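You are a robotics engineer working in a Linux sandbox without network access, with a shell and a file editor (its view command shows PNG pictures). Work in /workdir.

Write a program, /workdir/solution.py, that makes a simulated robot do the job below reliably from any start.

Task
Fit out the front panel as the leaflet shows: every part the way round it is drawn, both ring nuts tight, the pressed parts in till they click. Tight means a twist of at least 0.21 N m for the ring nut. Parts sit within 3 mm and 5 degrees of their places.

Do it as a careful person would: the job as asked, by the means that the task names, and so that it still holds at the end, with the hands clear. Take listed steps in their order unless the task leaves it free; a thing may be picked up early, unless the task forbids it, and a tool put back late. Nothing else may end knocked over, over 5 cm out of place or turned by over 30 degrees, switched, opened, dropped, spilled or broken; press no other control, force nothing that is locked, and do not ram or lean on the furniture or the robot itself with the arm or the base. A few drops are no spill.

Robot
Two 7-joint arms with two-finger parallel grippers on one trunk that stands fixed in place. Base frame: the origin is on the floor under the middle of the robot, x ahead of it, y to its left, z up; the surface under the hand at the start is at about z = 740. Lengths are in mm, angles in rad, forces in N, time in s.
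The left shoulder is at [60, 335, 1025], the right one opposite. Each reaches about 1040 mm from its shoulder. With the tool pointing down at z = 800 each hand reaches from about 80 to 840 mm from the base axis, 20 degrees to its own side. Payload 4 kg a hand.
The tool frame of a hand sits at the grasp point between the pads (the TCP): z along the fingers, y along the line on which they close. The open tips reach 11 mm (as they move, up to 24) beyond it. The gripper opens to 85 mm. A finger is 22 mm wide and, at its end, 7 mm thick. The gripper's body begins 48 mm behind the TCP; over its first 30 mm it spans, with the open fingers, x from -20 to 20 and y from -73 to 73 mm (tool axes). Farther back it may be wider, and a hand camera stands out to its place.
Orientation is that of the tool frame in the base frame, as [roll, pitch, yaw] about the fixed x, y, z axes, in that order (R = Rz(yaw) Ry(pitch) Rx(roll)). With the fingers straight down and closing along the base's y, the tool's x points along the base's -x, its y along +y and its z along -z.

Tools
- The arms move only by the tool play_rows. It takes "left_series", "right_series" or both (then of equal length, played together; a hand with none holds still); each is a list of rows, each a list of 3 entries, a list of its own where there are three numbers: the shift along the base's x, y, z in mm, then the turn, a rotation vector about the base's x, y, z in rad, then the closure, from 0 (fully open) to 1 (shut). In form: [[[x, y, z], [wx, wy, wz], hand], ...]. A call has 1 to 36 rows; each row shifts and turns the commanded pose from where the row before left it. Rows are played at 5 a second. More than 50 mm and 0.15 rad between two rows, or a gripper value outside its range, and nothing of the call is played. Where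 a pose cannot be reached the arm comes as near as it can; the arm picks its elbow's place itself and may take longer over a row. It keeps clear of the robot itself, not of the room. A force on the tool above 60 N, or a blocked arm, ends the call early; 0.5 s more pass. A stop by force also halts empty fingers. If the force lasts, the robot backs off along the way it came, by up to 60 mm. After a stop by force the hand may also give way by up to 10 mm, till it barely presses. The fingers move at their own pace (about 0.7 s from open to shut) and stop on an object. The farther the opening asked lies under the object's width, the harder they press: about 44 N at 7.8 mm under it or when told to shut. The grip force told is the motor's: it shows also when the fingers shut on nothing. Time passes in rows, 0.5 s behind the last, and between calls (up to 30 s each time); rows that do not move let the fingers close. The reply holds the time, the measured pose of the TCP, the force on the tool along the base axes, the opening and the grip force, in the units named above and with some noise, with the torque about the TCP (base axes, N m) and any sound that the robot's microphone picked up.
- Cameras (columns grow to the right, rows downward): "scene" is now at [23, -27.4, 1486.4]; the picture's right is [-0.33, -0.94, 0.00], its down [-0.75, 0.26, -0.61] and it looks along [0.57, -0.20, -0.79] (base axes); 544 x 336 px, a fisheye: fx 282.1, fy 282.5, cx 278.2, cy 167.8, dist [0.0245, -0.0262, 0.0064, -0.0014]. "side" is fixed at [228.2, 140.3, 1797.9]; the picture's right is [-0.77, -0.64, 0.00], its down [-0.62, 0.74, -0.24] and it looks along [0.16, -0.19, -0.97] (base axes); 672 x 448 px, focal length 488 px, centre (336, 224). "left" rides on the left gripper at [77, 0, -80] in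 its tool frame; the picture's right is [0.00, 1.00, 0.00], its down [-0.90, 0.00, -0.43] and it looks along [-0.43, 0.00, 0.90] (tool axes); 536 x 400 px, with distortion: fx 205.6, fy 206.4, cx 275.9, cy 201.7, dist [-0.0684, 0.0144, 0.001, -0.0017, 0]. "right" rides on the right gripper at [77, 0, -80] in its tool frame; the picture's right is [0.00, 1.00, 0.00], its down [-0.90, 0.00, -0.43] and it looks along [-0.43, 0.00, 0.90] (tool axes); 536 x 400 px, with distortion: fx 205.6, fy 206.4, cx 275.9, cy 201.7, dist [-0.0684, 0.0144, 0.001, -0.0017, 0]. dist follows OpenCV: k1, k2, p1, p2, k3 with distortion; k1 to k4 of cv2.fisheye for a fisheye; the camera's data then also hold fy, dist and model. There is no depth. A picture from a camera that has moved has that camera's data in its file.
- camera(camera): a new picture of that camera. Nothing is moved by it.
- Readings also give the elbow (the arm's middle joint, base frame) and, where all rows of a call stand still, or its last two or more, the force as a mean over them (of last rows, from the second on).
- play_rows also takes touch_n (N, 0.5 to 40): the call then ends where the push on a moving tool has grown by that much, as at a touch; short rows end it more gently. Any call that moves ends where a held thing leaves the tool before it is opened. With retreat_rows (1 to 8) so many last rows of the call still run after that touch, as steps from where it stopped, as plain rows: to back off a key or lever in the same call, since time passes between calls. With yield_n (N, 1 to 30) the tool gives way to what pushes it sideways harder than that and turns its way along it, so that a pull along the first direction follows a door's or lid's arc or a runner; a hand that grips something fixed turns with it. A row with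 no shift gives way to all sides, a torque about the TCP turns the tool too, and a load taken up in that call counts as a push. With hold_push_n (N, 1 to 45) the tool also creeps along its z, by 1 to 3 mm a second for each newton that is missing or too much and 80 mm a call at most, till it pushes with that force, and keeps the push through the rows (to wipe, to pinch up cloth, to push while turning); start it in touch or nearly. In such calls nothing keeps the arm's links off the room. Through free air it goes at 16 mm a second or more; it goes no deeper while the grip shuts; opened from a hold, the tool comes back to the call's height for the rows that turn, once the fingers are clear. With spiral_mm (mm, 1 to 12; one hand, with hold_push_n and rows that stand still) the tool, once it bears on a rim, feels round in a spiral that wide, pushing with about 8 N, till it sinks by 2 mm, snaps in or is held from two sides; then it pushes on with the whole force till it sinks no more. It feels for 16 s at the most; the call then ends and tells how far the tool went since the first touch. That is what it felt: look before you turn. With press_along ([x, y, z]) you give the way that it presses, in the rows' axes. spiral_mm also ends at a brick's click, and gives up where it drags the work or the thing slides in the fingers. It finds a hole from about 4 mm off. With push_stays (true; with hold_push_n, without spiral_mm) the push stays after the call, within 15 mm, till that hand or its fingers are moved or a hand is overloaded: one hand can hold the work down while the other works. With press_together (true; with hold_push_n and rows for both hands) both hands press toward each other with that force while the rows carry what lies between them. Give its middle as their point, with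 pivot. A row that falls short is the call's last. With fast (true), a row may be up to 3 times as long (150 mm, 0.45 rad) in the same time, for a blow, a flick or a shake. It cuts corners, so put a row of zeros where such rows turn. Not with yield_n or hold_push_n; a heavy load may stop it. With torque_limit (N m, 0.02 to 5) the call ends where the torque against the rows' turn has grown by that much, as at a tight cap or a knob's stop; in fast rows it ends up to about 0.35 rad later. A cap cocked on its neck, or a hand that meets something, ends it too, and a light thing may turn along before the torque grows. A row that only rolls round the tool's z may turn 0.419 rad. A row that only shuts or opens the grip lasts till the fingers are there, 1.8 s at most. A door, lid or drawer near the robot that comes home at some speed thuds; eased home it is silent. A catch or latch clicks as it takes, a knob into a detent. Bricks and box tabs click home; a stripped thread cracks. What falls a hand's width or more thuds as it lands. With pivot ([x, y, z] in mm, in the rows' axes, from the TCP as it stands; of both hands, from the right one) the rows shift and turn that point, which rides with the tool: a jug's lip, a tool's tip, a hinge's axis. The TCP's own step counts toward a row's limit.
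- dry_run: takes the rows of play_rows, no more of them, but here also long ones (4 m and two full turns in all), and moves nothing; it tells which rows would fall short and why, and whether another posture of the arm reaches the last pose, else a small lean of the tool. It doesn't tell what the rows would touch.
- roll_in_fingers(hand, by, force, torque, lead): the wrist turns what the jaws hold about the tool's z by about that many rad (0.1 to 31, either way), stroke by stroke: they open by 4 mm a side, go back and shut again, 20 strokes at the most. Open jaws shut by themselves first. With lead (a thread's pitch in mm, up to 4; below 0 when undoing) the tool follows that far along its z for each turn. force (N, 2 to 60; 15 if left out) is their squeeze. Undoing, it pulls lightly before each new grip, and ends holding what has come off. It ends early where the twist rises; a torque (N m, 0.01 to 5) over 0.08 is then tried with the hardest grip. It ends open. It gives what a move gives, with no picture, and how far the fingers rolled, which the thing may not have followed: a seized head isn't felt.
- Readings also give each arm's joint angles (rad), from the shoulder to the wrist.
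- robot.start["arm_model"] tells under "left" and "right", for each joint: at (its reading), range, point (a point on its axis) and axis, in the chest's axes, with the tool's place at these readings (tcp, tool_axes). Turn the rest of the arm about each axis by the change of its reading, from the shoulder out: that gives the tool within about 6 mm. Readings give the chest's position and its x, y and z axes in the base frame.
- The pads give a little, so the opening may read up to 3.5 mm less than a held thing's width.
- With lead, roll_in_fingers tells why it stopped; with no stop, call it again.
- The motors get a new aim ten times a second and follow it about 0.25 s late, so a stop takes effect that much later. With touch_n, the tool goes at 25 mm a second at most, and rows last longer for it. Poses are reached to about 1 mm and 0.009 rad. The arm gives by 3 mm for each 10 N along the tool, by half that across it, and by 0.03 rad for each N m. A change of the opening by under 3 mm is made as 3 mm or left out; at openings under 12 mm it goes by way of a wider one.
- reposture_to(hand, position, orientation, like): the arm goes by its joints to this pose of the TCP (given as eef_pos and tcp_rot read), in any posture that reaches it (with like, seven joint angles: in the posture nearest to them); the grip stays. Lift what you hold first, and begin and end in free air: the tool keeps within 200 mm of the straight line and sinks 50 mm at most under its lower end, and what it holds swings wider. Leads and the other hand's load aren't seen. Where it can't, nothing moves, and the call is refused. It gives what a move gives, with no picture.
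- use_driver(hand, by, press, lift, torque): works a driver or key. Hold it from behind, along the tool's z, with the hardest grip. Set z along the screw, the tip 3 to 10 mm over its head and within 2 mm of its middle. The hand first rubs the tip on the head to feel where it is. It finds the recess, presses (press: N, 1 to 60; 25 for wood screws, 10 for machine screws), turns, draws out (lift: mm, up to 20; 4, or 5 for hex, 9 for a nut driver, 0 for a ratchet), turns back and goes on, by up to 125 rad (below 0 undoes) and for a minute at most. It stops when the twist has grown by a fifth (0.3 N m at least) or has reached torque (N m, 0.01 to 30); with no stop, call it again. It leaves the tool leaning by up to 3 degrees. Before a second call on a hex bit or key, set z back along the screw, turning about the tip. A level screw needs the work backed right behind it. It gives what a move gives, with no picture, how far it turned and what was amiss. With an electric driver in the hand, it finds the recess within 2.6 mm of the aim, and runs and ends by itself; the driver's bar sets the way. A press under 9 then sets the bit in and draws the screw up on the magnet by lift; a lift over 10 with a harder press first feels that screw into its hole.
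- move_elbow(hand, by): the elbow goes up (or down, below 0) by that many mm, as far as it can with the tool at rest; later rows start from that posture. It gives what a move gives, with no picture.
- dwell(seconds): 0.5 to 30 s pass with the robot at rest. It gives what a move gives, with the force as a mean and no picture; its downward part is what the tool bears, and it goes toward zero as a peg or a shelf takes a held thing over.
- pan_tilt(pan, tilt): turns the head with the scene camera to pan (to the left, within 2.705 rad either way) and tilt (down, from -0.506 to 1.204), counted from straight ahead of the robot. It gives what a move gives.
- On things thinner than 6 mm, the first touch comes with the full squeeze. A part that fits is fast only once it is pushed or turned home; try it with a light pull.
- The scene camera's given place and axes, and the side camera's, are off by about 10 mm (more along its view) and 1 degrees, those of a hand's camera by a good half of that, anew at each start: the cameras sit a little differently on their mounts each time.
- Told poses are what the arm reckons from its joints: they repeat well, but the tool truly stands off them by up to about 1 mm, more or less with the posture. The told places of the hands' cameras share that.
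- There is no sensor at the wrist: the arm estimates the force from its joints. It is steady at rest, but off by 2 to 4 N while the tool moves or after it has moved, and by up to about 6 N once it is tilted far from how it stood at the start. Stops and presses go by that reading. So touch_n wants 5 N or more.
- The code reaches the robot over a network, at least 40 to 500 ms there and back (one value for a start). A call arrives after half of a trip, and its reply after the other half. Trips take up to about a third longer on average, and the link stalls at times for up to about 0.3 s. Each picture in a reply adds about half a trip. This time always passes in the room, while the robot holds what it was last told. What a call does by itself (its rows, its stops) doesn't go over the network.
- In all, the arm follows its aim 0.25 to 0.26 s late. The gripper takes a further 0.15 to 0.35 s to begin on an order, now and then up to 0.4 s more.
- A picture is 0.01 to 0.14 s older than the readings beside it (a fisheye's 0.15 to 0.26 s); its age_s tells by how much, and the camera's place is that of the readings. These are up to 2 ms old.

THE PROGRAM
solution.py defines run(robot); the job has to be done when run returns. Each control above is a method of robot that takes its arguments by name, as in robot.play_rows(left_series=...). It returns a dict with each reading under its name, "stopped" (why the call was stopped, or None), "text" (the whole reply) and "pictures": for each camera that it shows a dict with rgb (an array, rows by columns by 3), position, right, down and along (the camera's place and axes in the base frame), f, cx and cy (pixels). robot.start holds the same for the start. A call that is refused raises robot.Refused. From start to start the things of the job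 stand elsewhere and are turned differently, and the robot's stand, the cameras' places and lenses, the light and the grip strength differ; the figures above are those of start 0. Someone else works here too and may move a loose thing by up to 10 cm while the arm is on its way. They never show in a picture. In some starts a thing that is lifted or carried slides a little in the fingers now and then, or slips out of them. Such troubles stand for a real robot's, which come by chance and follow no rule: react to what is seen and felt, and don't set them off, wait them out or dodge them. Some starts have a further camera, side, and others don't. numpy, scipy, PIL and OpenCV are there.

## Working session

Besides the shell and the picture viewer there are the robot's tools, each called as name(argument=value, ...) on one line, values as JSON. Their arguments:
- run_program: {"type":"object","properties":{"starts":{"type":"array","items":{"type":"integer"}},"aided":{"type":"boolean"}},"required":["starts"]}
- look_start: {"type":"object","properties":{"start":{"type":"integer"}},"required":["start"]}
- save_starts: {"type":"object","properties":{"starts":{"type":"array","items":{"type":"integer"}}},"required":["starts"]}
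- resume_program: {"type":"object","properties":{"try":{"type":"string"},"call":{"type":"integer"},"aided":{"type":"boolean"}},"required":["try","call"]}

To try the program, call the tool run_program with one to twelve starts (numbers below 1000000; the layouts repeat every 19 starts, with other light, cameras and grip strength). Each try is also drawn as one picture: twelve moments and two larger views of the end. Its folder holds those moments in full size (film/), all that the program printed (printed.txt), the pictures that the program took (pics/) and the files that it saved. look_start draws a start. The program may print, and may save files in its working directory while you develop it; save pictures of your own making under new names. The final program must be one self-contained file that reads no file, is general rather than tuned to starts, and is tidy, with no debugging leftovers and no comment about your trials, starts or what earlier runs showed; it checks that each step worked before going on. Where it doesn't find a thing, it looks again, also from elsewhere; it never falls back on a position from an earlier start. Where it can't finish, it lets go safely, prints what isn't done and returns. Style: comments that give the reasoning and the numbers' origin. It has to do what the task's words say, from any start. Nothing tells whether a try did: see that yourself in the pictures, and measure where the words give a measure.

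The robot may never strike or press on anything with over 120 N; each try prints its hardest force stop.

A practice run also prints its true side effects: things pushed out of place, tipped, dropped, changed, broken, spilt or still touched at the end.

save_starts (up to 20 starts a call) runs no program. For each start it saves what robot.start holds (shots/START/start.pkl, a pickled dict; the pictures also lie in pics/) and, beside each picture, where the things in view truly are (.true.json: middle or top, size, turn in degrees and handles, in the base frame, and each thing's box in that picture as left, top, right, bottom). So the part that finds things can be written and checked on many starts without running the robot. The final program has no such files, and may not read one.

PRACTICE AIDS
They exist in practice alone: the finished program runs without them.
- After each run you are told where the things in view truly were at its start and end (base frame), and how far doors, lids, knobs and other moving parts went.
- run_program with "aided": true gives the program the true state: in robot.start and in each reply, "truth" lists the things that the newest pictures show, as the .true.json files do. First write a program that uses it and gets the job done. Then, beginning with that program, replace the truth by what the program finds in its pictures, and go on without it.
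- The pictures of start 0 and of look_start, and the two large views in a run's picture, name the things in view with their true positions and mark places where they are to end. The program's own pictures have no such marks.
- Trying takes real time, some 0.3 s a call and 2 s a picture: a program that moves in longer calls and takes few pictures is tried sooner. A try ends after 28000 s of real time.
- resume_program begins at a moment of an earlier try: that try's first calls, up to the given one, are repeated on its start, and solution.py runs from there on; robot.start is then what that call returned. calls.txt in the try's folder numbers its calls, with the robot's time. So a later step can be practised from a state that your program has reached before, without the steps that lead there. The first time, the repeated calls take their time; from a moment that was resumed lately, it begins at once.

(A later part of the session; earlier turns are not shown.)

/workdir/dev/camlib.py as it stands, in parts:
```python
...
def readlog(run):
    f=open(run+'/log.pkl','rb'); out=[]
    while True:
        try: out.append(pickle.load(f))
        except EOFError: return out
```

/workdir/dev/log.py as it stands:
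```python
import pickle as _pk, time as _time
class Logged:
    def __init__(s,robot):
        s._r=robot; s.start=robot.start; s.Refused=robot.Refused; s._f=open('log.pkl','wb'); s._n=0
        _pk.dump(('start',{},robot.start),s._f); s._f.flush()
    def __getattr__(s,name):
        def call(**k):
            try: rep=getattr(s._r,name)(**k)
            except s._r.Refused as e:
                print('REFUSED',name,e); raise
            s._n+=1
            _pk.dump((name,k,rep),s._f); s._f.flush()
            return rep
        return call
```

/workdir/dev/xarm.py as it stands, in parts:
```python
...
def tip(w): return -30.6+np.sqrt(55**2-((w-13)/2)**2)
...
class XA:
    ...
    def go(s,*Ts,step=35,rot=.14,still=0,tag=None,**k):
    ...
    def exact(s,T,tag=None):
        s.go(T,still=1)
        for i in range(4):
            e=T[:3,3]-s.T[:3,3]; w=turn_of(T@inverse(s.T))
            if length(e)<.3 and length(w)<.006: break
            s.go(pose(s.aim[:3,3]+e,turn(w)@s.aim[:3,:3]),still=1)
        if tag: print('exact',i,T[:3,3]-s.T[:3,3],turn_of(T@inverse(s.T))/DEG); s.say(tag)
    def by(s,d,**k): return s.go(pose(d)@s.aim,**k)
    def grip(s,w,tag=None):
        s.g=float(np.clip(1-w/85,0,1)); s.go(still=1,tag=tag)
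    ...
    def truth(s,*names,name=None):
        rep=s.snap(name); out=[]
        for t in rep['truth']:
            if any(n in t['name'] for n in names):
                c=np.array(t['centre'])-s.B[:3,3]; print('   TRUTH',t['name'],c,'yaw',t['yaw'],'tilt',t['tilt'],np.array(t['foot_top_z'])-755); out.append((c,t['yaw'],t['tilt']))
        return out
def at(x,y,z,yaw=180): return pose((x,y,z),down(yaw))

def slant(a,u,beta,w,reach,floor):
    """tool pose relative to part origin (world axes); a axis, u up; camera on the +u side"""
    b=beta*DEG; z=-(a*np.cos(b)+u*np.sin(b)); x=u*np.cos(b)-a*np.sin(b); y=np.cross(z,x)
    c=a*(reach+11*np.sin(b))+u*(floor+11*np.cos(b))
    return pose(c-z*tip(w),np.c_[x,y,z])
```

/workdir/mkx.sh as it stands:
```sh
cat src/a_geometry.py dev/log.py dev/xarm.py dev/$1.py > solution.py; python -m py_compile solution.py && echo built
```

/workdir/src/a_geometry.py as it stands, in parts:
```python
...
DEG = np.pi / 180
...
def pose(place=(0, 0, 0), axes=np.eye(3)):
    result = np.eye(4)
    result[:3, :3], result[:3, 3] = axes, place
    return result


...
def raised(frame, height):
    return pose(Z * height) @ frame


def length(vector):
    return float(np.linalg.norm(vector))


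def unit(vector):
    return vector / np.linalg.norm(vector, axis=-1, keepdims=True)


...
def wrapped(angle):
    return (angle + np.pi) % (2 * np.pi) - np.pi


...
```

run_program(starts=[0], aided=true)

```text
start 0: the program ran to its end; ended at 426 s after 104 calls; force stops 0; side effects: none; picture: runs/008_start0/film.png
truly, at the start (base frame, mm): black insulating ring middle [420.0, -222.0, 759.0], turned 2.0 degrees; red insulating ring middle [416.0, -282.0, 759.0], turned 170.0 degrees; vent louvre middle [574.0, 99.0, 765.0], turned -73.0 degrees; current meter middle [345.0, 145.0, 768.0], turned 104.0 degrees; rocker switch middle [514.0, 215.0, 762.0], turned -132.0 degrees; green lamp middle [435.0, 311.0, 746.0], turned -137.0 degrees; yellow lamp middle [547.0, -160.0, 761.0], turned -4.0 degrees; dust cap middle [351.0, 38.0, 763.0], turned -108.0 degrees; dust cap middle [385.0, 274.0, 748.0], turned 86.0 degrees; white scale ring middle [583.0, -205.0, 759.0], turned -90.0 degrees; blue scale ring middle [568.0, -294.0, 759.0], turned 149.0 degrees; pointer knob middle [553.0, -411.0, 748.0], turned -43.0 degrees; pointer knob middle [457.0, 47.0, 763.0], turned -61.0 degrees; ring nut middle [423.0, -345.0, 760.0], turned -90.0 degrees; ring nut middle [503.0, -345.0, 760.0], turned -90.0 degrees; panel plate middle [498.0, -60.0, 783.0], turned -90.0 degrees
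truly, at the end (base frame, mm): black insulating ring middle [427.0, -20.0, 787.0], turned 0.0 degrees; red insulating ring middle [426.0, -100.0, 787.0], turned 167.0 degrees; vent louvre middle [574.0, 99.0, 765.0], turned -73.0 degrees; current meter middle [345.0, 145.0, 768.0], turned 104.0 degrees; rocker switch middle [514.0, 215.0, 762.0], turned -132.0 degrees; green lamp middle [435.0, 311.0, 746.0], turned -137.0 degrees; yellow lamp middle [547.0, -160.0, 761.0], turned -4.0 degrees; dust cap middle [351.0, 38.0, 763.0], turned -108.0 degrees; dust cap middle [385.0, 274.0, 748.0], turned 86.0 degrees; white scale ring middle [583.0, -205.0, 759.0], turned -90.0 degrees; blue scale ring middle [568.0, -294.0, 759.0], turned 149.0 degrees; pointer knob middle [553.0, -411.0, 748.0], turned -43.0 degrees; pointer knob middle [457.0, 47.0, 763.0], turned -61.0 degrees; ring nut middle [426.0, -20.0, 797.0], turned -95.0 degrees; ring nut middle [426.0, -100.0, 797.0], turned -103.0 degrees; panel plate middle [498.0, -60.0, 783.0], turned -90.0 degrees
3 -0.05 -0.13] q [ 0.98  0.65  0.61  1.9  -0.54  0.75 -2.33] stopped None
      | fingers rolled: 17.977
      | strokes: 6
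   TRUTH ring nut [-72.  40.  42.] yaw -95.0 tilt 0 [37. 47.]
   TRUTH ring nut [-72. -40.  42.] yaw -43.0 tilt 0 [37. 47.]
roll_in_fingers{'by': 3, 'force': 15, 'torque': 0.4, 'lead': 1.5} t 351.3 p [-72.3 -39.9  61.9] lag [ 0.2 -0.5  0. ] [-0.14 -0.09 53.69] w 42.2 gf 0.0 F [-1.6  1.1 -0.9] M [-0.13 -0.31 -0.16] q [ 0.81  0.61  0.36  1.89 -0.33  0.69 -1.58] stopped the twist at the wrist rose to the torque asked for
      | fingers rolled: 1.065
      | strokes: 3
      | stopped: the twist at the wrist rose to the torque asked for
   TRUTH ring nut [-72.  40.  42.] yaw -94.0 tilt 0 [37. 47.]
   TRUTH ring nut [-72. -40.  42.] yaw -99.0 tilt 0 [37. 47.]
roll_in_fingers{'by': 3, 'force': 15, 'torque': 0.5, 'lead': 1.5} t 363.9 p [-72.4 -40.1  62. ] lag [-0.1 -0.2  0.1] [-0.    0.   -2.86] w 38.8 gf 0.1 F [-0.2  0.8 -0.6] M [-0.04 -0.03 -0.12] q [ 0.82  0.61  0.38  1.89 -0.34  0.7  -1.62] stopped the twist at the wrist rose to the torque asked for
      | fingers rolled: 0.017
      | strokes: 2
      | stopped: the twist at the wrist rose to the torque asked for
   TRUTH ring nut [-72.  40.  42.] yaw -95.0 tilt 0 [37. 47.]
   TRUTH ring nut [-72. -40.  42.] yaw -100.0 tilt 0 [37. 47.]
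roll_in_fingers{'by': 3, 'force': 15, 'torque': 0.7, 'lead': 1.5} t 390.6 p [-72.5 -39.9  62. ] lag [-0.1  0.2  0. ] [-0.19 -0.26 43.14] w 39.1 gf 0.0 F [-0.2  2.6 -0.8] M [-0.32  0.   -0.13] q [ 0.68  0.6   0.18  1.88 -0.17  0.67 -1.03] stopped the twist at the wrist rose to the torque asked for
      | fingers rolled: 2.147
      | strokes: 4
      | stopped: the twist at the wrist rose to the torque asked for
   TRUTH ring nut [-72.  40.  42.] yaw -95.0 tilt 0 [37. 47.]
   TRUTH ring nut [-72. -40.  42.] yaw -101.0 tilt 0 [37. 47.]
roll_in_fingers{'by': 3, 'force': 15, 'torque': 1.0, 'lead': 1.5} t 409.9 p [-72.6 -38.6  62. ] lag [-0.1  1.3  0. ] [  0.1    0.06 -51.05] w 39.4 gf 0.0 F [-0.1  1.4 -2. ] M [-0.15 -0.04 -0.1 ] q [ 0.89  0.63  0.47  1.89 -0.42  0.72 -1.7 ] stopped None
      | fingers rolled: 3.002
      | strokes: 3
   TRUTH ring nut [-72.  40.  42.] yaw -95.0 tilt 0 [37. 47.]
   TRUTH ring nut [-72. -40.  42.] yaw -103.0 tilt 0 [37. 47.]
yaw 92.56664046303638
repost t 423.8 p [ -78.1 -161.6  149.9] lag [0. 0. 0.] [0. 0. 0.] w 0.0 gf 35.7 F [-0.7  1.8 -0.6] M [-0.26 -0.09 -0.11] q [-0.5   0.65 -1.19  1.93  0.7   1.06  2.14] stopped None
```

```bash
cd /workdir; cut -c1-330 runs/008_start0/printed.txt; tail -1 runs/008_start0/calls.txt
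```

```text
   TRUTH black insulating ring [ -78. -162.    4.] yaw 2.0 tilt 0 [0. 9.]
exact 3 [-0.5  -0.8  -0.26] [ 0.09  0.   -0.03]
over t 25.3 p [-71.5  40.8  75.2] lag [ 0.1  0.2 -0.1] [ 0.01 -0.11  0.1 ] w 29.9 gf 44.0 F [-2.7  0.6 -0.7] M [-0.14 -0.47 -0.05] q [ 0.15  0.89 -0.96  1.67  0.83  1.04  1.75] stopped None
spiral t 43.8 p [-70.   39.4  52.9] lag [  1.6  -1.2 -22.4] [-0.1   0.   -2.37] w 29.9 gf 43.9 F [-0.5 -1.4  6.9] M [-0.07 -0.04 -0.09] q [ 0.17  0.91 -0.91  1.68  0.84  0.99  1.71] stopped None
      | the right tool went since the first touch: [1.5, -1.2, -0.2]
   TRUTH black insulating ring [-71.  39.  32.] yaw 0.0 tilt 0 [28. 37.]
   TRUTH red insulating ring [ -82. -222.    4.] yaw 170.0 tilt 0 [0. 9.]
exact 3 [-0.6   0.3   0.14] [-0.38  0.06  0.43]
over t 70.0 p [-71.4 -40.3  74.8] lag [-0.1 -0.2 -1.6] [ 0.01  0.17 -0.42] w 29.2 gf 44.2 F [-0.6  0.2 -1.8] M [ 0.03 -0.13 -0.13] q [-0.05  0.81 -0.98  1.84  0.83  0.95  1.83] stopped None
spiral t 88.5 p [-72.1 -38.8  52.1] lag [ -0.8   1.3 -24.3] [-0.27  0.06  0.27] w 29.2 gf 44.0 F [-3.  -5.3  7.2] M [-0.02  0.01 -0.07] q [-0.02  0.85 -0.93  1.86  0.87  0.9   1.81] stopped None
      | the right tool went since the first touch: [-0.6, 0.9, -0.4]
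   TRUTH red insulating ring [-72. -39.  32.] yaw 167.0 tilt 0 [28. 37.]
   TRUTH ring nut [ -75. -285.    5.] yaw -90.0 tilt 0 [ 0. 10.]
   TRUTH ring nut [   5. -285.    5.] yaw -90.0 tilt 0 [ 0. 10.]
exact 3 [-0.2   0.4   0.39] [ 0.2  -0.63  0.2 ]
over t 115.3 p [-71.8  39.6  74.7] lag [-0.2   0.3  -0.43] [-0.02  0.4   0.02] w 27.9 gf 43.6 F [-0.8  2.3  0.3] M [-0.35 -0.09 -0.13] q [ 0.16  0.88 -0.94  1.66  0.8   1.04  1.77] stopped None
spiral t 118.6 p [-72.1  40.1  66.6] lag [-0.5   0.8  -8.53] [-0.02  0.29  0.02] w 27.9 gf 43.5 F [-1.4  2.4 -0.3] M [-0.26 -0.18 -0.07] q [ 0.16  0.89 -0.93  1.67  0.81  1.02  1.76] stopped stopped in row 3 (right hand): it sank and bears again, or is held from two sides; the commanded pose is now the measured one
      | the right tool went since the first touch: [-0.7, 0.3, -6.5]
      | stopped in row 3 (right hand): it sank and bears again, or is held from two sides; the commanded pose is now the measured one
   TRUTH ring nut [-72.  40.  46.] yaw -90.0 tilt 0 [41. 51.]
   TRUTH ring nut [   5. -285.    5.] yaw -90.0 tilt 0 [ 0. 10.]
roll_in_fingers{'by': 31, 'force': 15, 'torque': 0.3, 'lead': 1.5} t 184.9 p [-71.9  40.1  63.3] lag [ 0.2  0.  -3.3] [ 0.11 -0.53 49.23] w 41.5 gf 0.0 F [-0.7  1.5 -0.6] M [-0.17 -0.15 -0.1 ] q [ 1.09  0.73  0.62  1.72 -0.53  0.86 -2.53] stopped None
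      | fingers rolled: 17.977
      | strokes: 6
   TRUTH ring nut [-72.  40.  42.] yaw -41.0 tilt 0 [37. 47.]
   TRUTH ring nut [   5. -285.    5.] yaw -90.0 tilt 0 [ 0. 10.]
roll_in_fingers{'by': 3, 'force': 15, 'torque': 0.3, 'lead': 1.5} t 207.8 p [-71.9  40.   63.7] lag [ 0.  -0.1  0.4] [-0.33  0.5  59.36] w 42.2 gf 0.1 F [ 0.   0.7 -2.6] M [-0.04  0.02 -0.12] q [ 0.95  0.69  0.38  1.71 -0.32  0.81 -1.67] stopped the twist at the wrist rose to the torque asked for
      | fingers rolled: 0.89
      | strokes: 3
      | stopped: the twist at the wrist rose to the torque asked for
   TRUTH ring nut [-72.  40.  42.] yaw -95.0 tilt 0 [37. 47.]
   TRUTH ring nut [   5. -285.    5.] yaw -90.0 tilt 0 [ 0. 10.]
yaw 108.20838827010786
repost t 221.8 p [ -77.8 -161.9  150.3] lag [0. 0. 0.] [0. 0. 0.] w 0.0 gf 35.3 F [ 0.9  0.5 -1.4] M [ 0.01  0.07 -0.26] q [-0.5   0.66 -1.21  1.93  0.71  1.07  2.13] stopped None
   TRUTH ring nut [-72.  40.  42.] yaw -95.0 tilt 0 [37. 47.]
   TRUTH ring nut [   5. -285.    5.] yaw -90.0 tilt 0 [ 0. 10.]
exact 3 [-0.2   0.    0.49] [ 0.02 -0.11 -0.21]
over t 244.7 p [-71.8 -40.   74.6] lag [ 0.   -0.   -1.03] [-0.15  0.11  0.32] w 27.9 gf 43.8 F [-1.2  1.9 -1.8] M [-0.25 -0.2  -0.09] q [-0.06  0.84 -1.    1.84  0.85  0.98  1.82] stopped None
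spiral t 262.5 p [-71.7 -39.5  65.3] lag [  0.1    0.5  -10.33] [-0.44  0.52 -0.15] w 27.9 gf 43.5 F [-5.9  1.3  6.8] M [-0.51 -0.03 -0.1 ] q [-0.04  0.85 -0.98  1.83  0.85  0.96  1.81] stopped None
      | the right tool went since the first touch: [0.4, 0.7, -0.9]
   TRUTH ring nut [-72.  40.  42.] yaw -95.0 tilt 0 [37. 47.]
   TRUTH ring nut [-71. -40.  46.] yaw -92.0 tilt 0 [41. 51.]
roll_in_fingers{'by': 31, 'force': 15, 'torque': 0.3, 'lead': 1.5} t 328.9 p [-72.5 -39.4  61.9] lag [-0.8  0.1 -3.4] [ 0.61 -0.76 49.97] w 41.5 gf 0.0 F [-0.4  0.1 -0.5] M [ 0.03 -0.05 -0.13] q [ 0.98  0.65  0.61  1.9  -0.54  0.75 -2.33] stopped None
      | fingers rolled: 17.977
      | strokes: 6
   TRUTH ring nut [-72.  40.  42.] yaw -95.0 tilt 0 [37. 47.]
   TRUTH ring nut [-72. -40.  42.] yaw -43.0 tilt 0 [37. 47.]
roll_in_fingers{'by': 3, 'force': 15, 'torque': 0.4, 'lead': 1.5} t 351.3 p [-72.3 -39.9  61.9] lag [ 0.2 -0.5  0. ] [-0.14 -0.09 53.69] w 42.2 gf 0.0 F [-1.6  1.1 -0.9] M [-0.13 -0.31 -0.16] q [ 0.81  0.61  0.36  1.89 -0.33  0.69 -1.58] stopped the twist at the wrist rose to the torque asked for
      | fingers rolled: 1.065
      | strokes: 3
      | stopped: the twist at the wrist rose to the torque asked for
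   TRUTH ring nut [-72.  40.  42.] yaw -94.0 tilt 0 [37. 47.]
   TRUTH ring nut [-72. -40.  42.] yaw -99.0 tilt 0 [37. 47.]
roll_in_fingers{'by': 3, 'force': 15, 'torque': 0.5, 'lead': 1.5} t 363.9 p [-72.4 -40.1  62. ] lag [-0.1 -0.2  0.1] [-0.    0.   -2.86] w 38.8 gf 0.1 F [-0.2  0.8 -0.6] M [-0.04 -0.03 -0.12] q [ 0.82  0.61  0.38  1.89 -0.34  0.7  -1.62] stopped the twist at the wrist rose to the torque asked for
      | fingers rolled: 0.017
      | strokes: 2
      | stopped: the twist at the wrist rose to the torque asked for
   TRUTH ring nut [-72.  40.  42.] yaw -95.0 tilt 0 [37. 47.]
   TRUTH ring nut [-72. -40.  42.] yaw -100.0 tilt 0 [37. 47.]
roll_in_fingers{'by': 3, 'force': 15, 'torque': 0.7, 'lead': 1.5} t 390.6 p [-72.5 -39.9  62. ] lag [-0.1  0.2  0. ] [-0.19 -0.26 43.14] w 39.1 gf 0.0 F [-0.2  2.6 -0.8] M [-0.32  0.   -0.13] q [ 0.68  0.6   0.18  1.88 -0.17  0.67 -1.03] stopped the twist at the wrist rose to the torque asked for
      | fingers rolled: 2.147
      | strokes: 4
      | stopped: the twist at the wrist rose to the torque asked for
   TRUTH ring nut [-72.  40.  42.] yaw -95.0 tilt 0 [37. 47.]
   TRUTH ring nut [-72. -40.  42.] yaw -101.0 tilt 0 [37. 47.]
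roll_in_fingers{'by': 3, 'force': 15, 'torque': 1.0, 'lead': 1.5} t 409.9 p [-72.6 -38.6  62. ] lag [-0.1  1.3  0. ] [  0.1    0.06 -51.05] w 39.4 gf 0.0 F [-0.1  1.4 -2. ] M [-0.15 -0.04 -0.1 ] q [ 0.89  0.63  0.47  1.89 -0.42  0.72 -1.7 ] stopped None
      | fingers rolled: 3.002
      | strokes: 3
   TRUTH ring nut [-72.  40.  42.] yaw -95.0 tilt 0 [37. 47.]
   TRUTH ring nut [-72. -40.  42.] yaw -103.0 tilt 0 [37. 47.]
yaw 92.56664046303638
repost t 423.8 p [ -78.1 -161.6  149.9] lag [0. 0. 0.] [0. 0. 0.] w 0.0 gf 35.7 F [-0.7  1.8 -0.6] M [-0.26 -0.09 -0.11] q [-0.5   0.65 -1.19  1.93  0.7   1.06  2.14] stopped None
104 426.0 s play_rows
```

```bash
cd /workdir; cat > dev/x3.py <<'E'
def run(robot):
    robot=Logged(robot); P=(498,-60,755); L=XA(robot,'left',P); R=XA(robot,'right',P)
    def flip_in(name,mid,a,h,w,rad,reach,hole,hd,floor,press):
        a=unit(np.array([*a,0.])); o=np.array([*mid,floor+rad])-a*h/2
        G=slant(a,Z,35,w,reach,1.2-rad); T=pose(o)@G
        L.grip(w+12); L.go(raised(T,110),tag='above'); L.truth(name,name=name[:3]+'_pre')
        L.go(raised(T,15)); L.exact(T,'at'); L.grip(0,'shut'); L.by(Z*10,step=5); L.by(Z*90); L.truth(name,name=name[:3]+'_held')
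        u=np.array([np.cos(hd*DEG),np.sin(hd*DEG),0]); T2=pose(hole)@slant(Z,u,35,w,reach,1.2-rad)
        L.go(raised(T2,50),tag='flipped'); L.exact(raised(T2,2),'over'); L.truth(name,name=name[:3]+'_over')
        L.by(-Z*(2+reach-1.5),step=1,touch_n=6,tag='down'); L.truth(name,name=name[:3]+'_in')
        L.grip(w+10,'open'); L.truth(name,name=name[:3]+'_free'); L.by(Z*50); L.truth(name,name=name[:3]+'_left')
        L.go(at(hole[0],hole[1],hole[2]+h+60,0)); L.grip(0)
        L.exact(at(hole[0],hole[1],hole[2]+h+tip(0)+3,0)); L.by(-Z*25,step=1.5,touch_n=6,tag='touch')
        for f in press:
            L.go(still=6,hold_push_n=f,tag='press %d'%f)
        L.by(Z*50); L.truth(name,name=name[:3]+'_done')
    L.go(at(-100,150,200,0)); L.truth('cap','lamp')
    flip_in('dust cap',(-146.9,98.6),(.43,.9),21,16,8,6.4,(-72,40,48),244,0,(10,15,20,25,30,35,45))
    L.go(at(-60,300,200,0))
    flip_in('green lamp',(-63.4,370.8),(.73,.68),28,13,6.5,7.4,(80,-26,28),205,-15,(10,15,20,25,30,35,45))
    L.go(at(-60,250,200,0))
E
sh mkx.sh x3
```

```text
built
```

resume_program(try="008_start0", call=104, aided=true)

```text
start 0: the program ran to its end; ended at 557 s after 90 calls; force stops 0; side effects: none; picture: runs/009_start0/film.png
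truly, at the start (base frame, mm): black insulating ring middle [420.0, -222.0, 759.0], turned 2.0 degrees; red insulating ring middle [416.0, -282.0, 759.0], turned 170.0 degrees; vent louvre middle [574.0, 99.0, 765.0], turned -73.0 degrees; current meter middle [345.0, 145.0, 768.0], turned 104.0 degrees; rocker switch middle [514.0, 215.0, 762.0], turned -132.0 degrees; green lamp middle [435.0, 311.0, 746.0], turned -137.0 degrees; yellow lamp middle [547.0, -160.0, 761.0], turned -4.0 degrees; dust cap middle [351.0, 38.0, 763.0], turned -108.0 degrees; dust cap middle [385.0, 274.0, 748.0], turned 86.0 degrees; white scale ring middle [583.0, -205.0, 759.0], turned -90.0 degrees; blue scale ring middle [568.0, -294.0, 759.0], turned 149.0 degrees; pointer knob middle [553.0, -411.0, 748.0], turned -43.0 degrees; pointer knob middle [457.0, 47.0, 763.0], turned -61.0 degrees; ring nut middle [423.0, -345.0, 760.0], turned -90.0 degrees; ring nut middle [503.0, -345.0, 760.0], turned -90.0 degrees; panel plate middle [498.0, -60.0, 783.0], turned -90.0 degrees
truly, at the end (base frame, mm): black insulating ring middle [427.0, -20.0, 787.0], turned 0.0 degrees; red insulating ring middle [426.0, -100.0, 787.0], turned 168.0 degrees; vent louvre middle [574.0, 99.0, 765.0], turned -73.0 degrees; current meter middle [345.0, 145.0, 768.0], turned 104.0 degrees; rocker switch middle [514.0, 215.0, 762.0], turned -132.0 degrees; green lamp middle [578.0, -86.0, 782.0], turned -155.0 degrees; yellow lamp middle [547.0, -166.0, 762.0], turned -88.0 degrees; dust cap middle [426.0, -20.0, 804.0], turned -102.0 degrees; dust cap middle [385.0, 274.0, 748.0], turned 86.0 degrees; white scale ring middle [583.0, -205.0, 759.0], turned -90.0 degrees; blue scale ring middle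 [568.0, -294.0, 759.0], turned 149.0 degrees; pointer knob middle [553.0, -411.0, 748.0], turned -43.0 degrees; pointer knob middle [457.0, 47.0, 763.0], turned -61.0 degrees; ring nut middle [426.0, -20.0, 797.0], turned -95.0 degrees; ring nut middle [426.0, -100.0, 797.0], turned -102.0 degrees; panel plate middle [498.0, -60.0, 783.0], turned -90.0 degrees
7 p [ 63.7 -33.5  55.2] lag [-0.06 -1.39  0.32] [-0.07  0.3  -0.11] w 12.9 gf 43.5 F [-1.   0.5 -0.5] M [-0.15 -0.2   0.29] q [1.   0.99 0.08 1.22 0.68 0.94 1.32] stopped None
   TRUTH green lamp [ 80. -26.  35.] yaw -155.0 tilt 0 [21. 50.]
open t 523.4 p [ 63.7 -33.5  55.2] lag [0. 0. 0.] [ 0.   -0.    0.11] w 23.5 gf 0.1 F [-1.1  0.5 -0.4] M [-0.16 -0.18  0.29] q [1.   0.99 0.08 1.22 0.68 0.94 1.32] stopped None
   TRUTH green lamp [ 80. -26.  28.] yaw -155.0 tilt 0 [14. 42.]
   TRUTH green lamp [ 80. -26.  28.] yaw -155.0 tilt 0 [14. 42.]
touch t 538.5 p [ 80.1 -26.2  66.4] lag [ 0.6  -0.7   8.43] [-0.33 -0.29 -0.01] w 0.0 gf 34.2 F [-0.5  0.2  0.5] M [-0.06 -0.23  0.  ] q [ 0.55  1.09 -0.38  0.83  0.35  1.27  2.31] stopped stopped in row 15 (left hand): the force on the tool changed by as much as was asked; the commanded pose now lies on the row's line, as far along as the tool got
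      | stopped in row 15 (left hand): the force on the tool changed by as much as was asked; the commanded pose now lies on the row's line, as far along as the tool got
press 10 t 540.4 p [ 80.2 -26.3  64.9] lag [ 0.1 -0.1 -1.5] [-0.   -0.17  0.06] w 0.0 gf 33.8 F [-1.6  3.1  9.2] M [-0.13 -0.01  0.05] q [ 0.55  1.09 -0.38  0.83  0.35  1.26  2.31] stopped None
      | heard: snap
press 15 t 542.4 p [ 80.1 -26.4  64.8] lag [-0.1 -0.1 -0.1] [-0.11 -0.06 -0.  ] w 0.0 gf 34.0 F [-3.4  4.7 15.6] M [-0.11  0.02  0.03] q [ 0.55  1.09 -0.38  0.84  0.36  1.26  2.31] stopped None
press 20 t 544.4 p [ 80.  -26.5  64.8] lag [-0.1 -0.1  0. ] [-0.   -0.11 -0.  ] w 0.0 gf 33.8 F [-4.8  5.7 19.6] M [-0.05  0.04  0.07] q [ 0.55  1.09 -0.38  0.84  0.36  1.26  2.31] stopped None
press 25 t 546.3 p [ 80.  -26.7  64.7] lag [ 0.  -0.2 -0.1] [-0.11  0.   -0.  ] w 0.0 gf 33.9 F [-6.7  6.3 24.9] M [-0.04  0.12  0.07] q [ 0.54  1.09 -0.38  0.84  0.36  1.25  2.31] stopped None
press 30 t 548.3 p [ 80.1 -26.9  64.6] lag [ 0.1 -0.2 -0.1] [-0.   -0.11 -0.06] w 0.0 gf 34.3 F [-8.5  8.  30.2] M [0.01 0.16 0.07] q [ 0.54  1.09 -0.38  0.84  0.36  1.25  2.31] stopped None
press 35 t 550.3 p [ 80.2 -27.   64.6] lag [ 0.1 -0.1  0. ] [0. 0. 0.] w 0.0 gf 34.3 F [-10.1   9.4  34.3] M [0.04 0.17 0.05] q [ 0.55  1.09 -0.38  0.84  0.36  1.25  2.31] stopped None
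press 45 t 552.2 p [ 80.2 -27.2  64.5] lag [ 0.  -0.2 -0.1] [-0.06 -0.06  0.11] w 0.0 gf 33.7 F [-13.7  12.5  45.2] M [0.13 0.27 0.06] q [ 0.55  1.09 -0.38  0.84  0.36  1.25  2.31] stopped None
   TRUTH green lamp [ 80. -26.  27.] yaw -155.0 tilt 0 [13. 41.]
```

```bash
cd /workdir; cut -c1-200 runs/009_start0/printed.txt | head -52
```

```text
   TRUTH green lamp [-63. 371.  -9.] yaw -137.0 tilt 90 [-15.  -2.]
   TRUTH yellow lamp [  49. -100.    6.] yaw -4.0 tilt 90 [ 0. 13.]
   TRUTH dust cap [-147.   98.    8.] yaw -108.0 tilt 90 [ 0. 16.]
   TRUTH dust cap [-113.  334.   -7.] yaw 86.0 tilt 90 [-15.   1.]
above t 433.2 p [-137.2  117.4  134.9] lag [ 0.14 -1.21  0.71] [-0.16  0.21 -0.14] w 28.6 gf 0.2 F [-0.7  0.4  0. ] M [-0.11 -0.06  0.37] q [-0.47  0.94 -0.9   1.95 -0.38  0.76  2.07] stopped None
   TRUTH dust cap [-147.   98.    8.] yaw -108.0 tilt 90 [ 0. 16.]
   TRUTH dust cap [-113.  334.   -7.] yaw 86.0 tilt 90 [-15.   1.]
exact 3 [0.16 0.31 0.69] [ 0.24 -0.17  0.33]
at t 440.7 p [-137.5  118.3   23.5] lag [-0.31 -0.87 -0.47] [-0.04  0.23 -0.3 ] w 28.6 gf 0.0 F [0.5 0.6 0.7] M [ 0.09 -0.06  0.14] q [-0.41  1.19 -0.79  1.94 -0.3   0.59  2.2 ] stopped None
shut t 442.1 p [-137.4  118.4   23.7] lag [-0.21 -0.77 -0.27] [-0.05  0.2  -0.25] w 16.0 gf 43.9 F [0.5 0.6 0.8] M [ 0.11 -0.07  0.14] q [-0.41  1.19 -0.79  1.94 -0.3   0.59  2.2 ] stopped None
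   TRUTH dust cap [-147.   99.  108.] yaw -85.0 tilt 90 [100. 116.]
   TRUTH dust cap [-113.  334.   -7.] yaw 86.0 tilt 90 [-15.   1.]
flipped t 448.9 p [-79.4  25.2 130.7] lag [-0.3  -0.24  0.02] [-0.08  0.07 -0.  ] w 15.6 gf 43.8 F [-0.8  0.6 -0.7] M [-0.11 -0.08  0.12] q [ 1.05  0.87 -0.04  1.22  0.52  1.46  0.77] stopped None
exact 3 [ 0.7  -0.26  0.68] [ 0.09 -0.06  0.01]
over t 455.6 p [-79.8  25.7  82. ] lag [-1.   -0.82  0.5 ] [0.08 0.21 0.04] w 15.6 gf 44.5 F [ 0.1 -0.7 -0.6] M [0.03 0.13 0.21] q [ 1.05  0.94 -0.04  1.26  0.53  1.37  0.72] stopped None
   TRUTH dust cap [-73.  40.  60.] yaw -97.0 tilt 2 [49. 70.]
   TRUTH dust cap [-113.  334.   -7.] yaw 86.0 tilt 90 [-15.   1.]
down t 458.0 p [-79.3  26.   75.1] lag [-0.5  -0.52  0.5 ] [0.08 0.21 0.04] w 15.6 gf 44.0 F [-1.  -0.1  0.1] M [-0.01 -0.13  0.11] q [ 1.05  0.95 -0.04  1.26  0.53  1.36  0.71] stopped None
   TRUTH dust cap [-72.  40.  53.] yaw -98.0 tilt 1 [42. 64.]
   TRUTH dust cap [-113.  334.   -7.] yaw 86.0 tilt 90 [-15.   1.]
open t 459.8 p [-79.3  26.1  75.2] lag [0.  0.1 0.1] [0. 0. 0.] w 26.5 gf 0.1 F [-1.4 -0.2  0.1] M [ 0.   -0.11  0.1 ] q [ 1.05  0.95 -0.04  1.26  0.53  1.36  0.71] stopped None
   TRUTH dust cap [-72.  40.  50.] yaw -102.0 tilt 0 [39. 60.]
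   TRUTH dust cap [-113.  334.   -7.] yaw 86.0 tilt 90 [-15.   1.]
   TRUTH dust cap [-72.  40.  50.] yaw -102.0 tilt 0 [39. 60.]
   TRUTH dust cap [-113.  334.   -7.] yaw 86.0 tilt 90 [-15.   1.]
touch t 474.4 p [-71.9  39.9  84.4] lag [-0.1  -0.4  12.73] [-0.27  0.29  0.02] w 0.0 gf 33.7 F [-0.8  1.2  0.6] M [-0.16 -0.06  0.21] q [ 0.45  0.76 -0.52  1.57  0.44  0.93  2.03] stopped stopped in 
      | stopped in row 10 (left hand): the force on the tool changed by as much as was asked; the commanded pose now lies on the row's line, as far along as the tool got
press 10 t 476.4 p [-71.7  39.8  84.2] lag [ 0.2 -0.1 -0.2] [-0.12 -0.11  0.  ] w 0.0 gf 33.5 F [-2.8  1.9  9.3] M [-0.15  0.    0.22] q [ 0.45  0.76 -0.52  1.57  0.44  0.93  2.03] stopped None
press 15 t 478.4 p [-71.6  39.6  84. ] lag [ 0.1 -0.2 -0.2] [-0.   -0.11 -0.06] w 0.0 gf 33.5 F [-4.1  3.3 14.8] M [-0.11  0.01  0.21] q [ 0.45  0.76 -0.52  1.57  0.44  0.93  2.03] stopped None
press 20 t 480.4 p [-72.   39.   83.7] lag [-0.4 -0.6 -0.3] [0. 0. 0.] w 0.0 gf 34.0 F [-4.9  4.1 19.6] M [-0.06  0.05  0.23] q [ 0.45  0.76 -0.52  1.57  0.44  0.93  2.03] stopped None
press 25 t 482.4 p [-72.3  39.6  82.8] lag [-0.3  0.6 -0.9] [-0.   -0.11 -0.  ] w 0.0 gf 34.2 F [-5.5  5.1 26. ] M [0.04 0.18 0.2 ] q [ 0.45  0.76 -0.52  1.58  0.44  0.93  2.03] stopped None
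      | heard: snap
press 30 t 484.3 p [-72.3  39.5  82.8] lag [ 0.  -0.1  0. ] [0. 0. 0.] w 0.0 gf 33.6 F [-6.7  6.5 31.6] M [0.07 0.2  0.21] q [ 0.45  0.76 -0.52  1.58  0.44  0.93  2.02] stopped None
press 35 t 486.2 p [-72.3  39.5  82.7] lag [ 0.   0.  -0.1] [-0.   -0.06 -0.  ] w 0.0 gf 33.0 F [-7.5  7.3 35.2] M [0.09 0.23 0.24] q [ 0.45  0.76 -0.52  1.58  0.44  0.92  2.02] stopped None
press 45 t 488.2 p [-72.3  39.4  82.6] lag [ 0.  -0.1 -0.1] [-0.   -0.11  0.  ] w 0.0 gf 33.1 F [-9.6  9.8 44.6] M [0.12 0.27 0.24] q [ 0.45  0.76 -0.52  1.58  0.45  0.92  2.02] stopped None
   TRUTH dust cap [-72.  40.  49.] yaw -102.0 tilt 0 [38. 59.]
   TRUTH dust cap [-113.  334.   -7.] yaw 86.0 tilt 90 [-15.   1.]
above t 496.4 p [-49.5 384.6 118.2] lag [-0.51  0.37 -1.01] [-0.28  0.13  0.09] w 24.8 gf 0.0 F [ 0.6 -0.3  2.1] M [ 0.25 -0.25  0.06] q [-0.51  1.07 -0.46  1.24 -0.13  1.71  2.52] stopped None
   TRUTH green lamp [-63. 371.  -9.] yaw -137.0 tilt 90 [-15.  -2.]
exact 3 [ 0.41  0.23 -0.29] [-0.47 -0.3  -0.46]
at t 503.8 p [-49.4 384.    9.5] lag [-0.26 -0.63 -0.33] [0.17 0.28 0.2 ] w 24.8 gf 0.2 F [ 0.   1.2 -0.5] M [ 0.05 -0.17  0.35] q [-0.48  1.24 -0.41  1.22 -0.09  1.56  2.58] stopped None
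shut t 505.1 p [-49.4 384.    9.4] lag [-0.26 -0.63 -0.43] [0.17 0.28 0.2 ] w 12.9 gf 44.0 F [-0.1  1.2 -0.5] M [ 0.06 -0.18  0.36] q [-0.48  1.24 -0.41  1.22 -0.09  1.56  2.58] stopped None
   TRUTH green lamp [-64. 371.  91.] yaw -47.0 tilt 90 [85. 98.]
flipped t 512.3 p [ 63.8 -32.8 109.6] lag [-0.15  0.68 -2.1 ] [ 0.2  -0.04  0.19] w 12.9 gf 44.1 F [-1.5  0.  -0.1] M [-0.29 -0.29  0.31] q [1.   0.92 0.07 1.19 0.66 1.03 1.39] stopped None
exact 3 [0.05 0.12 0.4 ] [-0.24 -0.1   0.09]
over t 518.9 p [ 63.9 -33.6  63.3] lag [ 0.14 -1.49  0.52] [ 0.29  0.22 -0.25] w 12.9 gf 44.0 F [-1.7  0.8 -1. ] M [-0.1  -0.18  0.05] q [1.   0.98 0.07 1.22 0.68 0.95 1.33] stopped None
   TRUTH green lamp [ 80. -26.  44.] yaw -155.0 tilt 0 [30. 58.]
down t 521.7 p [ 63.7 -33.5  55.2] lag [-0.06 -1.39  0.32] [-0.07  0.3  -0.11] w 12.9 gf 43.5 F [-1.   0.5 -0.5] M [-0.15 -0.2   0.29] q [1.   0.99 0.08 1.22 0.68 0.94 1.32] stopped None
   TRUTH green lamp [ 80. -26.  35.] yaw -155.0 tilt 0 [21. 50.]
open t 523.4 p [ 63.7 -33.5  55.2] lag [0. 0. 0.] [ 0.   -0.    0.11] w 23.5 gf 0.1 F [-1.1  0.5 -0.4] M [-0.16 -0.18  0.29] q [1.   0.99 0.08 1.22 0.68 0.94 1.32] stopped None
   TRUTH green lamp [ 80. -26.  28.] yaw -155.0 tilt 0 [14. 42.]
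   TRUTH green lamp [ 80. -26.  28.] yaw -155.0 tilt 0 [14. 42.]
```

```bash
cd /workdir; python - <<'E'
import cv2,numpy as np
rows=[]
for n in('dus','gre'):
    rows.append(np.hstack([cv2.resize(cv2.imread(f'runs/009_start0/{n}_{k}.png')[130:290,200:370],None,fx=1.55,fy=1.55,interpolation=cv2.INTER_CUBIC) for k in('pre','held','over','in','free','done')]))
cv2.imwrite('v/a.png',(255*(np.vstack(rows)/255)**.7).astype('u1')); print('ok')
E
```

```text
ok
```

View /workdir/v/a.png

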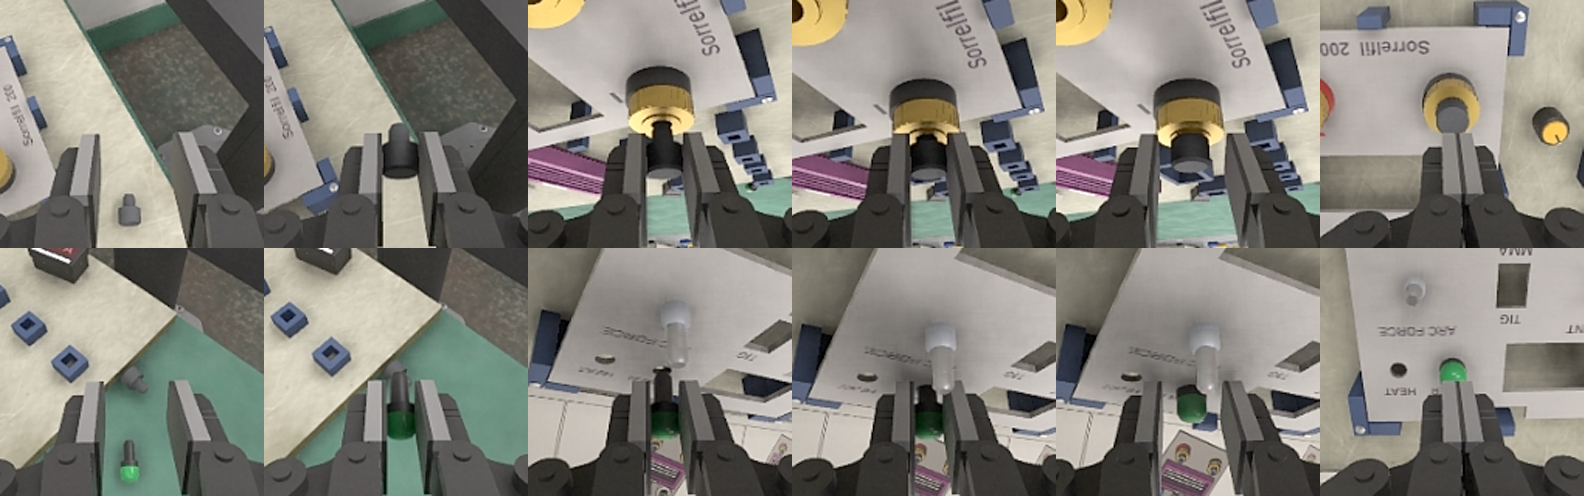

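```bash
cd /workdir; python - <<'E'
import sys; sys.path.insert(0,'dev')
from camlib import *
for n,k,r in readlog('runs/009_start0'):
    if 'snap' in r.get('text',''): print({a:b for a,b in r.items() if a in('heard','stopped')}, [a for a in r if 'left' not in a and 'right' not in a]); break
E
cat > dev/x4.py <<'E'
def run(robot):
    robot=Logged(robot); P=(498,-60,755); L=XA(robot,'left',P); R=XA(robot,'right',P)
    def press(A,name,hole,top,gap,yaw):
        A.go(at(hole[0],hole[1],top+60,yaw)); A.grip(gap)
        A.exact(at(hole[0],hole[1],top+tip(gap)+10,yaw)); A.by(-Z*15,step=1.5,touch_n=6,tag='touch top-> %.1f'%(top+tip(gap)))
        for f in (10,15,20,25,30,35,45):
            r=A.go(still=5,hold_push_n=f); print('   press',f,A.T[:3,3],'snap' in r['text'])
            if 'snap' in r['text']: break
        A.by(Z*60); A.truth(name,name=name[-4:]+'_done')
    def move(A,name,near,w,low,hole,dyaw,depth,lead,fix=None):
        A.go(at(near[0],near[1],170,0)); c,yaw,_=min(A.truth(name),key=lambda t:length(t[0][:2]-near))
        if fix: c[:2]=fix
        a=yaw+90+dyaw; b=dyaw
        if abs(wrapped(a*DEG))>100*DEG: a+=180; b+=180
        A.grip(w+12); z=low+tip(w); f=round(near[2]) if len(near)>2 else 0
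        A.go(at(c[0],c[1],z+60,a)); A.exact(at(c[0],c[1],z,a)); A.grip(0,'shut'); A.by(Z*15,step=8); A.by(Z*60); A.truth(name,name=name[-4:]+'_held')
        mid=a+wrapped((b-a)*DEG)/DEG/2 if abs(b)<100 else (a+np.sign(a)*0)
        A.go(at(hole[0],hole[1],z+75,mid)); A.go(at(hole[0],hole[1],z+75,b)); A.exact(at(hole[0],hole[1],z+hole[2]+lead+2,b),'over')
        r=A.by(-Z*(lead+2+depth),step=1.5,touch_n=6,tag='down-> %.1f'%(z+hole[2]-depth)); A.truth(name)
        if A.T[2,3]>z+hole[2]+lead-2.5: A.go(still=3,hold_push_n=8,spiral_mm=3,tag='spiral')
        A.grip(w+8); A.by(Z*60); A.truth(name,name=name[-4:]+'_left')
    L.go(at(76,159,170,0))
    move(L,'louvre',(76,159),56,9.5,(-10,0,28),90,8,0); press(L,'louvre',(-10,0),40,42,90)
    L.go(at(-60,250,200,0))
    a=unit(np.array([.67,.74,.07])); u=unit(Z-a*a[2]); o=np.array([16.47,274.94,7.11])-a*13.5
    T=pose(o)@slant(a,u,35,21,7,1.2-7.2); L.grip(33); L.go(raised(T,110)); L.go(raised(T,15)); L.exact(T); L.grip(0,'shut'); L.by(Z*10,step=5); L.by(Z*90); L.truth('switch',name='sw_slant')
    T2=pose((50,200,0))@slant(Z,-unit(a*[1,1,0]),35,21,7,1.2-7.2); L.go(raised(T2,60)); L.exact(raised(T2,3)); L.by(-Z*5,step=1,touch_n=6,tag='stand %.1f'%T2[2,3]); L.grip(31); L.by(Z*60); L.truth('switch',name='sw_stood')
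    move(L,'switch',(50,200),21,16.2,(40,0,28),90,15,0); press(L,'switch',(40,0),36,11,0)
    L.go(at(-100,200,200,0))
    move(L,'meter',(-153,205),29,20.2,(80,22,28),90,19,0); press(L,'meter',(80,22),36,0,0)
    L.go(at(-50,330,280,0)); R.go(at(-60,-200,200,0))
    move(R,'white',(85,-145),32,1.2,(40,42,28),0,0,20); press(R,'white',(40,42),36,16,90)
    move(R,'knob',(-41,107),20,4,(40,42,36),0,0,12); press(R,'knob',(40,42),53,0,0)
    R.go(at(-60,-200,200,0))
E
sh mkx.sh x4; tail -1 runs/009_start0/calls.txt
```

```text
{'stopped': None, 'heard': 'snap'} ['stopped', 'text', 't', 'chest position', 'chest axes', 'head pan, tilt', 'heard', 'truth', 'pictures']
built
194 556.6 s play_rows
```

resume_program(try="009_start0", call=194, aided=true)

```text
start 0: the program ran to its end; ended at 894 s after 224 calls; force stops 1, the hardest at 65 N; side effects: none; picture: runs/010_start0/film.png
truly, at the start (base frame, mm): black insulating ring middle [420.0, -222.0, 759.0], turned 2.0 degrees; red insulating ring middle [416.0, -282.0, 759.0], turned 170.0 degrees; vent louvre middle [574.0, 99.0, 765.0], turned -73.0 degrees; current meter middle [345.0, 145.0, 768.0], turned 104.0 degrees; rocker switch middle [514.0, 215.0, 762.0], turned -132.0 degrees; green lamp middle [435.0, 311.0, 746.0], turned -137.0 degrees; yellow lamp middle [547.0, -160.0, 761.0], turned -4.0 degrees; dust cap middle [351.0, 38.0, 763.0], turned -108.0 degrees; dust cap middle [385.0, 274.0, 748.0], turned 86.0 degrees; white scale ring middle [583.0, -205.0, 759.0], turned -90.0 degrees; blue scale ring middle [568.0, -294.0, 759.0], turned 149.0 degrees; pointer knob middle [553.0, -411.0, 748.0], turned -43.0 degrees; pointer knob middle [457.0, 47.0, 763.0],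 turned -61.0 degrees; ring nut middle [423.0, -345.0, 760.0], turned -90.0 degrees; ring nut middle [503.0, -345.0, 760.0], turned -90.0 degrees; panel plate middle [498.0, -60.0, 783.0], turned -90.0 degrees
truly, at the end (base frame, mm): black insulating ring middle [427.0, -20.0, 787.0], turned 0.0 degrees; red insulating ring middle [426.0, -100.0, 787.0], turned 168.0 degrees; vent louvre middle [579.0, 95.0, 765.0], turned -74.0 degrees; current meter middle [578.0, -38.0, 780.0], turned -90.0 degrees; rocker switch middle [538.0, -60.0, 782.0], turned -90.0 degrees; green lamp middle [578.0, -86.0, 782.0], turned -157.0 degrees; yellow lamp middle [547.0, -166.0, 762.0], turned -88.0 degrees; dust cap middle [427.0, -20.0, 804.0], turned -116.0 degrees; dust cap middle [385.0, 274.0, 748.0], turned 86.0 degrees; white scale ring middle [539.0, -18.0, 787.0], turned -90.0 degrees; blue scale ring middle [568.0, -294.0, 759.0], turned 149.0 degrees; pointer knob middle [553.0, -411.0, 748.0], turned -43.0 degrees; pointer knob middle [539.0, -18.0, 800.0], turned -90.0 degrees; ring nut middle [427.0, -20.0, 797.0], turned -95.0 degrees; ring nut middle [426.0, -100.0, 797.0], turned -102.0 degrees; panel plate middle [498.0, -60.0, 783.0], turned -90.0 degrees
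 -0.3  3.3] M [ 0.09 -0.14  0.04] q [ 0.14  1.06 -0.94  1.33  0.87  1.18  1.99] stopped None
      | stops so far: 1, the hardest at 65 N
   TRUTH white scale ring [40. 42. 33.] yaw -90.0 tilt 0 [29. 37.]
   TRUTH white scale ring [40. 42. 33.] yaw -90.0 tilt 0 [29. 37.]
touch top-> 60.4 t 832.0 p [39.8 41.4 84.8] lag [ 0.3 -0.4  1.2] [0. 0. 0.] w 15.6 gf 0.1 F [-0.5  1.   0. ] M [-0.16 -0.05  0.  ] q [ 0.06  1.47 -1.77  1.3   1.52  1.79  3.06] stopped None
      | stops so far: 1, the hardest at 65 N
   press 10 [39.3 41.7 63.5] False
   press 15 [39.9 42.2 60.5] False
   press 20 [39.9 42.2 60.4] False
   press 25 [39.9 42.2 60.3] False
   press 30 [39.9 41.9 59.4] True
   TRUTH white scale ring [41. 42. 32.] yaw -90.0 tilt 0 [28. 36.]
   TRUTH pointer knob [-41. 107.   8.] yaw -61.0 tilt 0 [ 0. 17.]
shut t 856.0 p [-41.3 106.6  28.9] lag [-0.4   0.3   0.06] [0.08 0.3  0.13] w 20.4 gf 43.2 F [-1.5  2.1 -0.9] M [-0.16 -0.2  -0.07] q [ 0.18  1.45 -1.57  1.43  1.44  1.59  2.04] stopped None
      | stops so far: 1, the hardest at 65 N
   TRUTH pointer knob [-41. 107.  83.] yaw -61.0 tilt 0 [75. 92.]
exact 3 [0.3  0.4  0.09] [ 0.09 -0.23 -0.21]
over t 867.3 p [39.7 41.6 78.2] lag [-0.8   0.4  -0.34] [-0.05  0.4   0.03] w 20.4 gf 43.7 F [ 0.7  1.5 -2. ] M [-0.11  0.07 -0.13] q [ 0.04  1.36 -1.58  1.29  1.37  1.63  1.8 ] stopped None
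      | stops so far: 1, the hardest at 65 N
down-> 64.3 t 870.0 p [39.9 42.1 66.2] lag [-0.6   0.9   1.66] [0.02 0.4  0.03] w 20.4 gf 43.9 F [-0.4  0.5  2.8] M [-0.05 -0.04 -0.15] q [ 0.04  1.39 -1.58  1.31  1.4   1.63  1.79] stopped None
      | stops so far: 1, the hardest at 65 N
   TRUTH pointer knob [41. 42. 46.] yaw -90.0 tilt 0 [37. 54.]
   TRUTH pointer knob [41. 42. 46.] yaw -90.0 tilt 0 [37. 54.]
touch top-> 77.0 t 884.6 p [40.7 42.1 77.6] lag [-0.1   0.1   5.77] [0.46 0.12 0.53] w 0.0 gf 33.7 F [0.  0.5 0.2] M [-0.14  0.05 -0.11] q [ 0.04  1.37 -1.58  1.29  1.38  1.64  1.8 ] stopped stopped in row 10 (right hand): the force on the tool changed by as much as was asked; the commanded pose now lies on the row's line, as far along as the tool got
      | stops so far: 1, the hardest at 65 N
      | stopped in row 10 (right hand): the force on the tool changed by as much as was asked; the commanded pose now lies on the row's line, as far along as the tool got
   press 10 [40.6 42.2 77.3] False
   press 15 [40.6 42.2 77.2] False
   press 20 [40.4 42.1 76.2] True
   TRUTH pointer knob [41. 42. 45.] yaw -90.0 tilt 0 [36. 53.]
```

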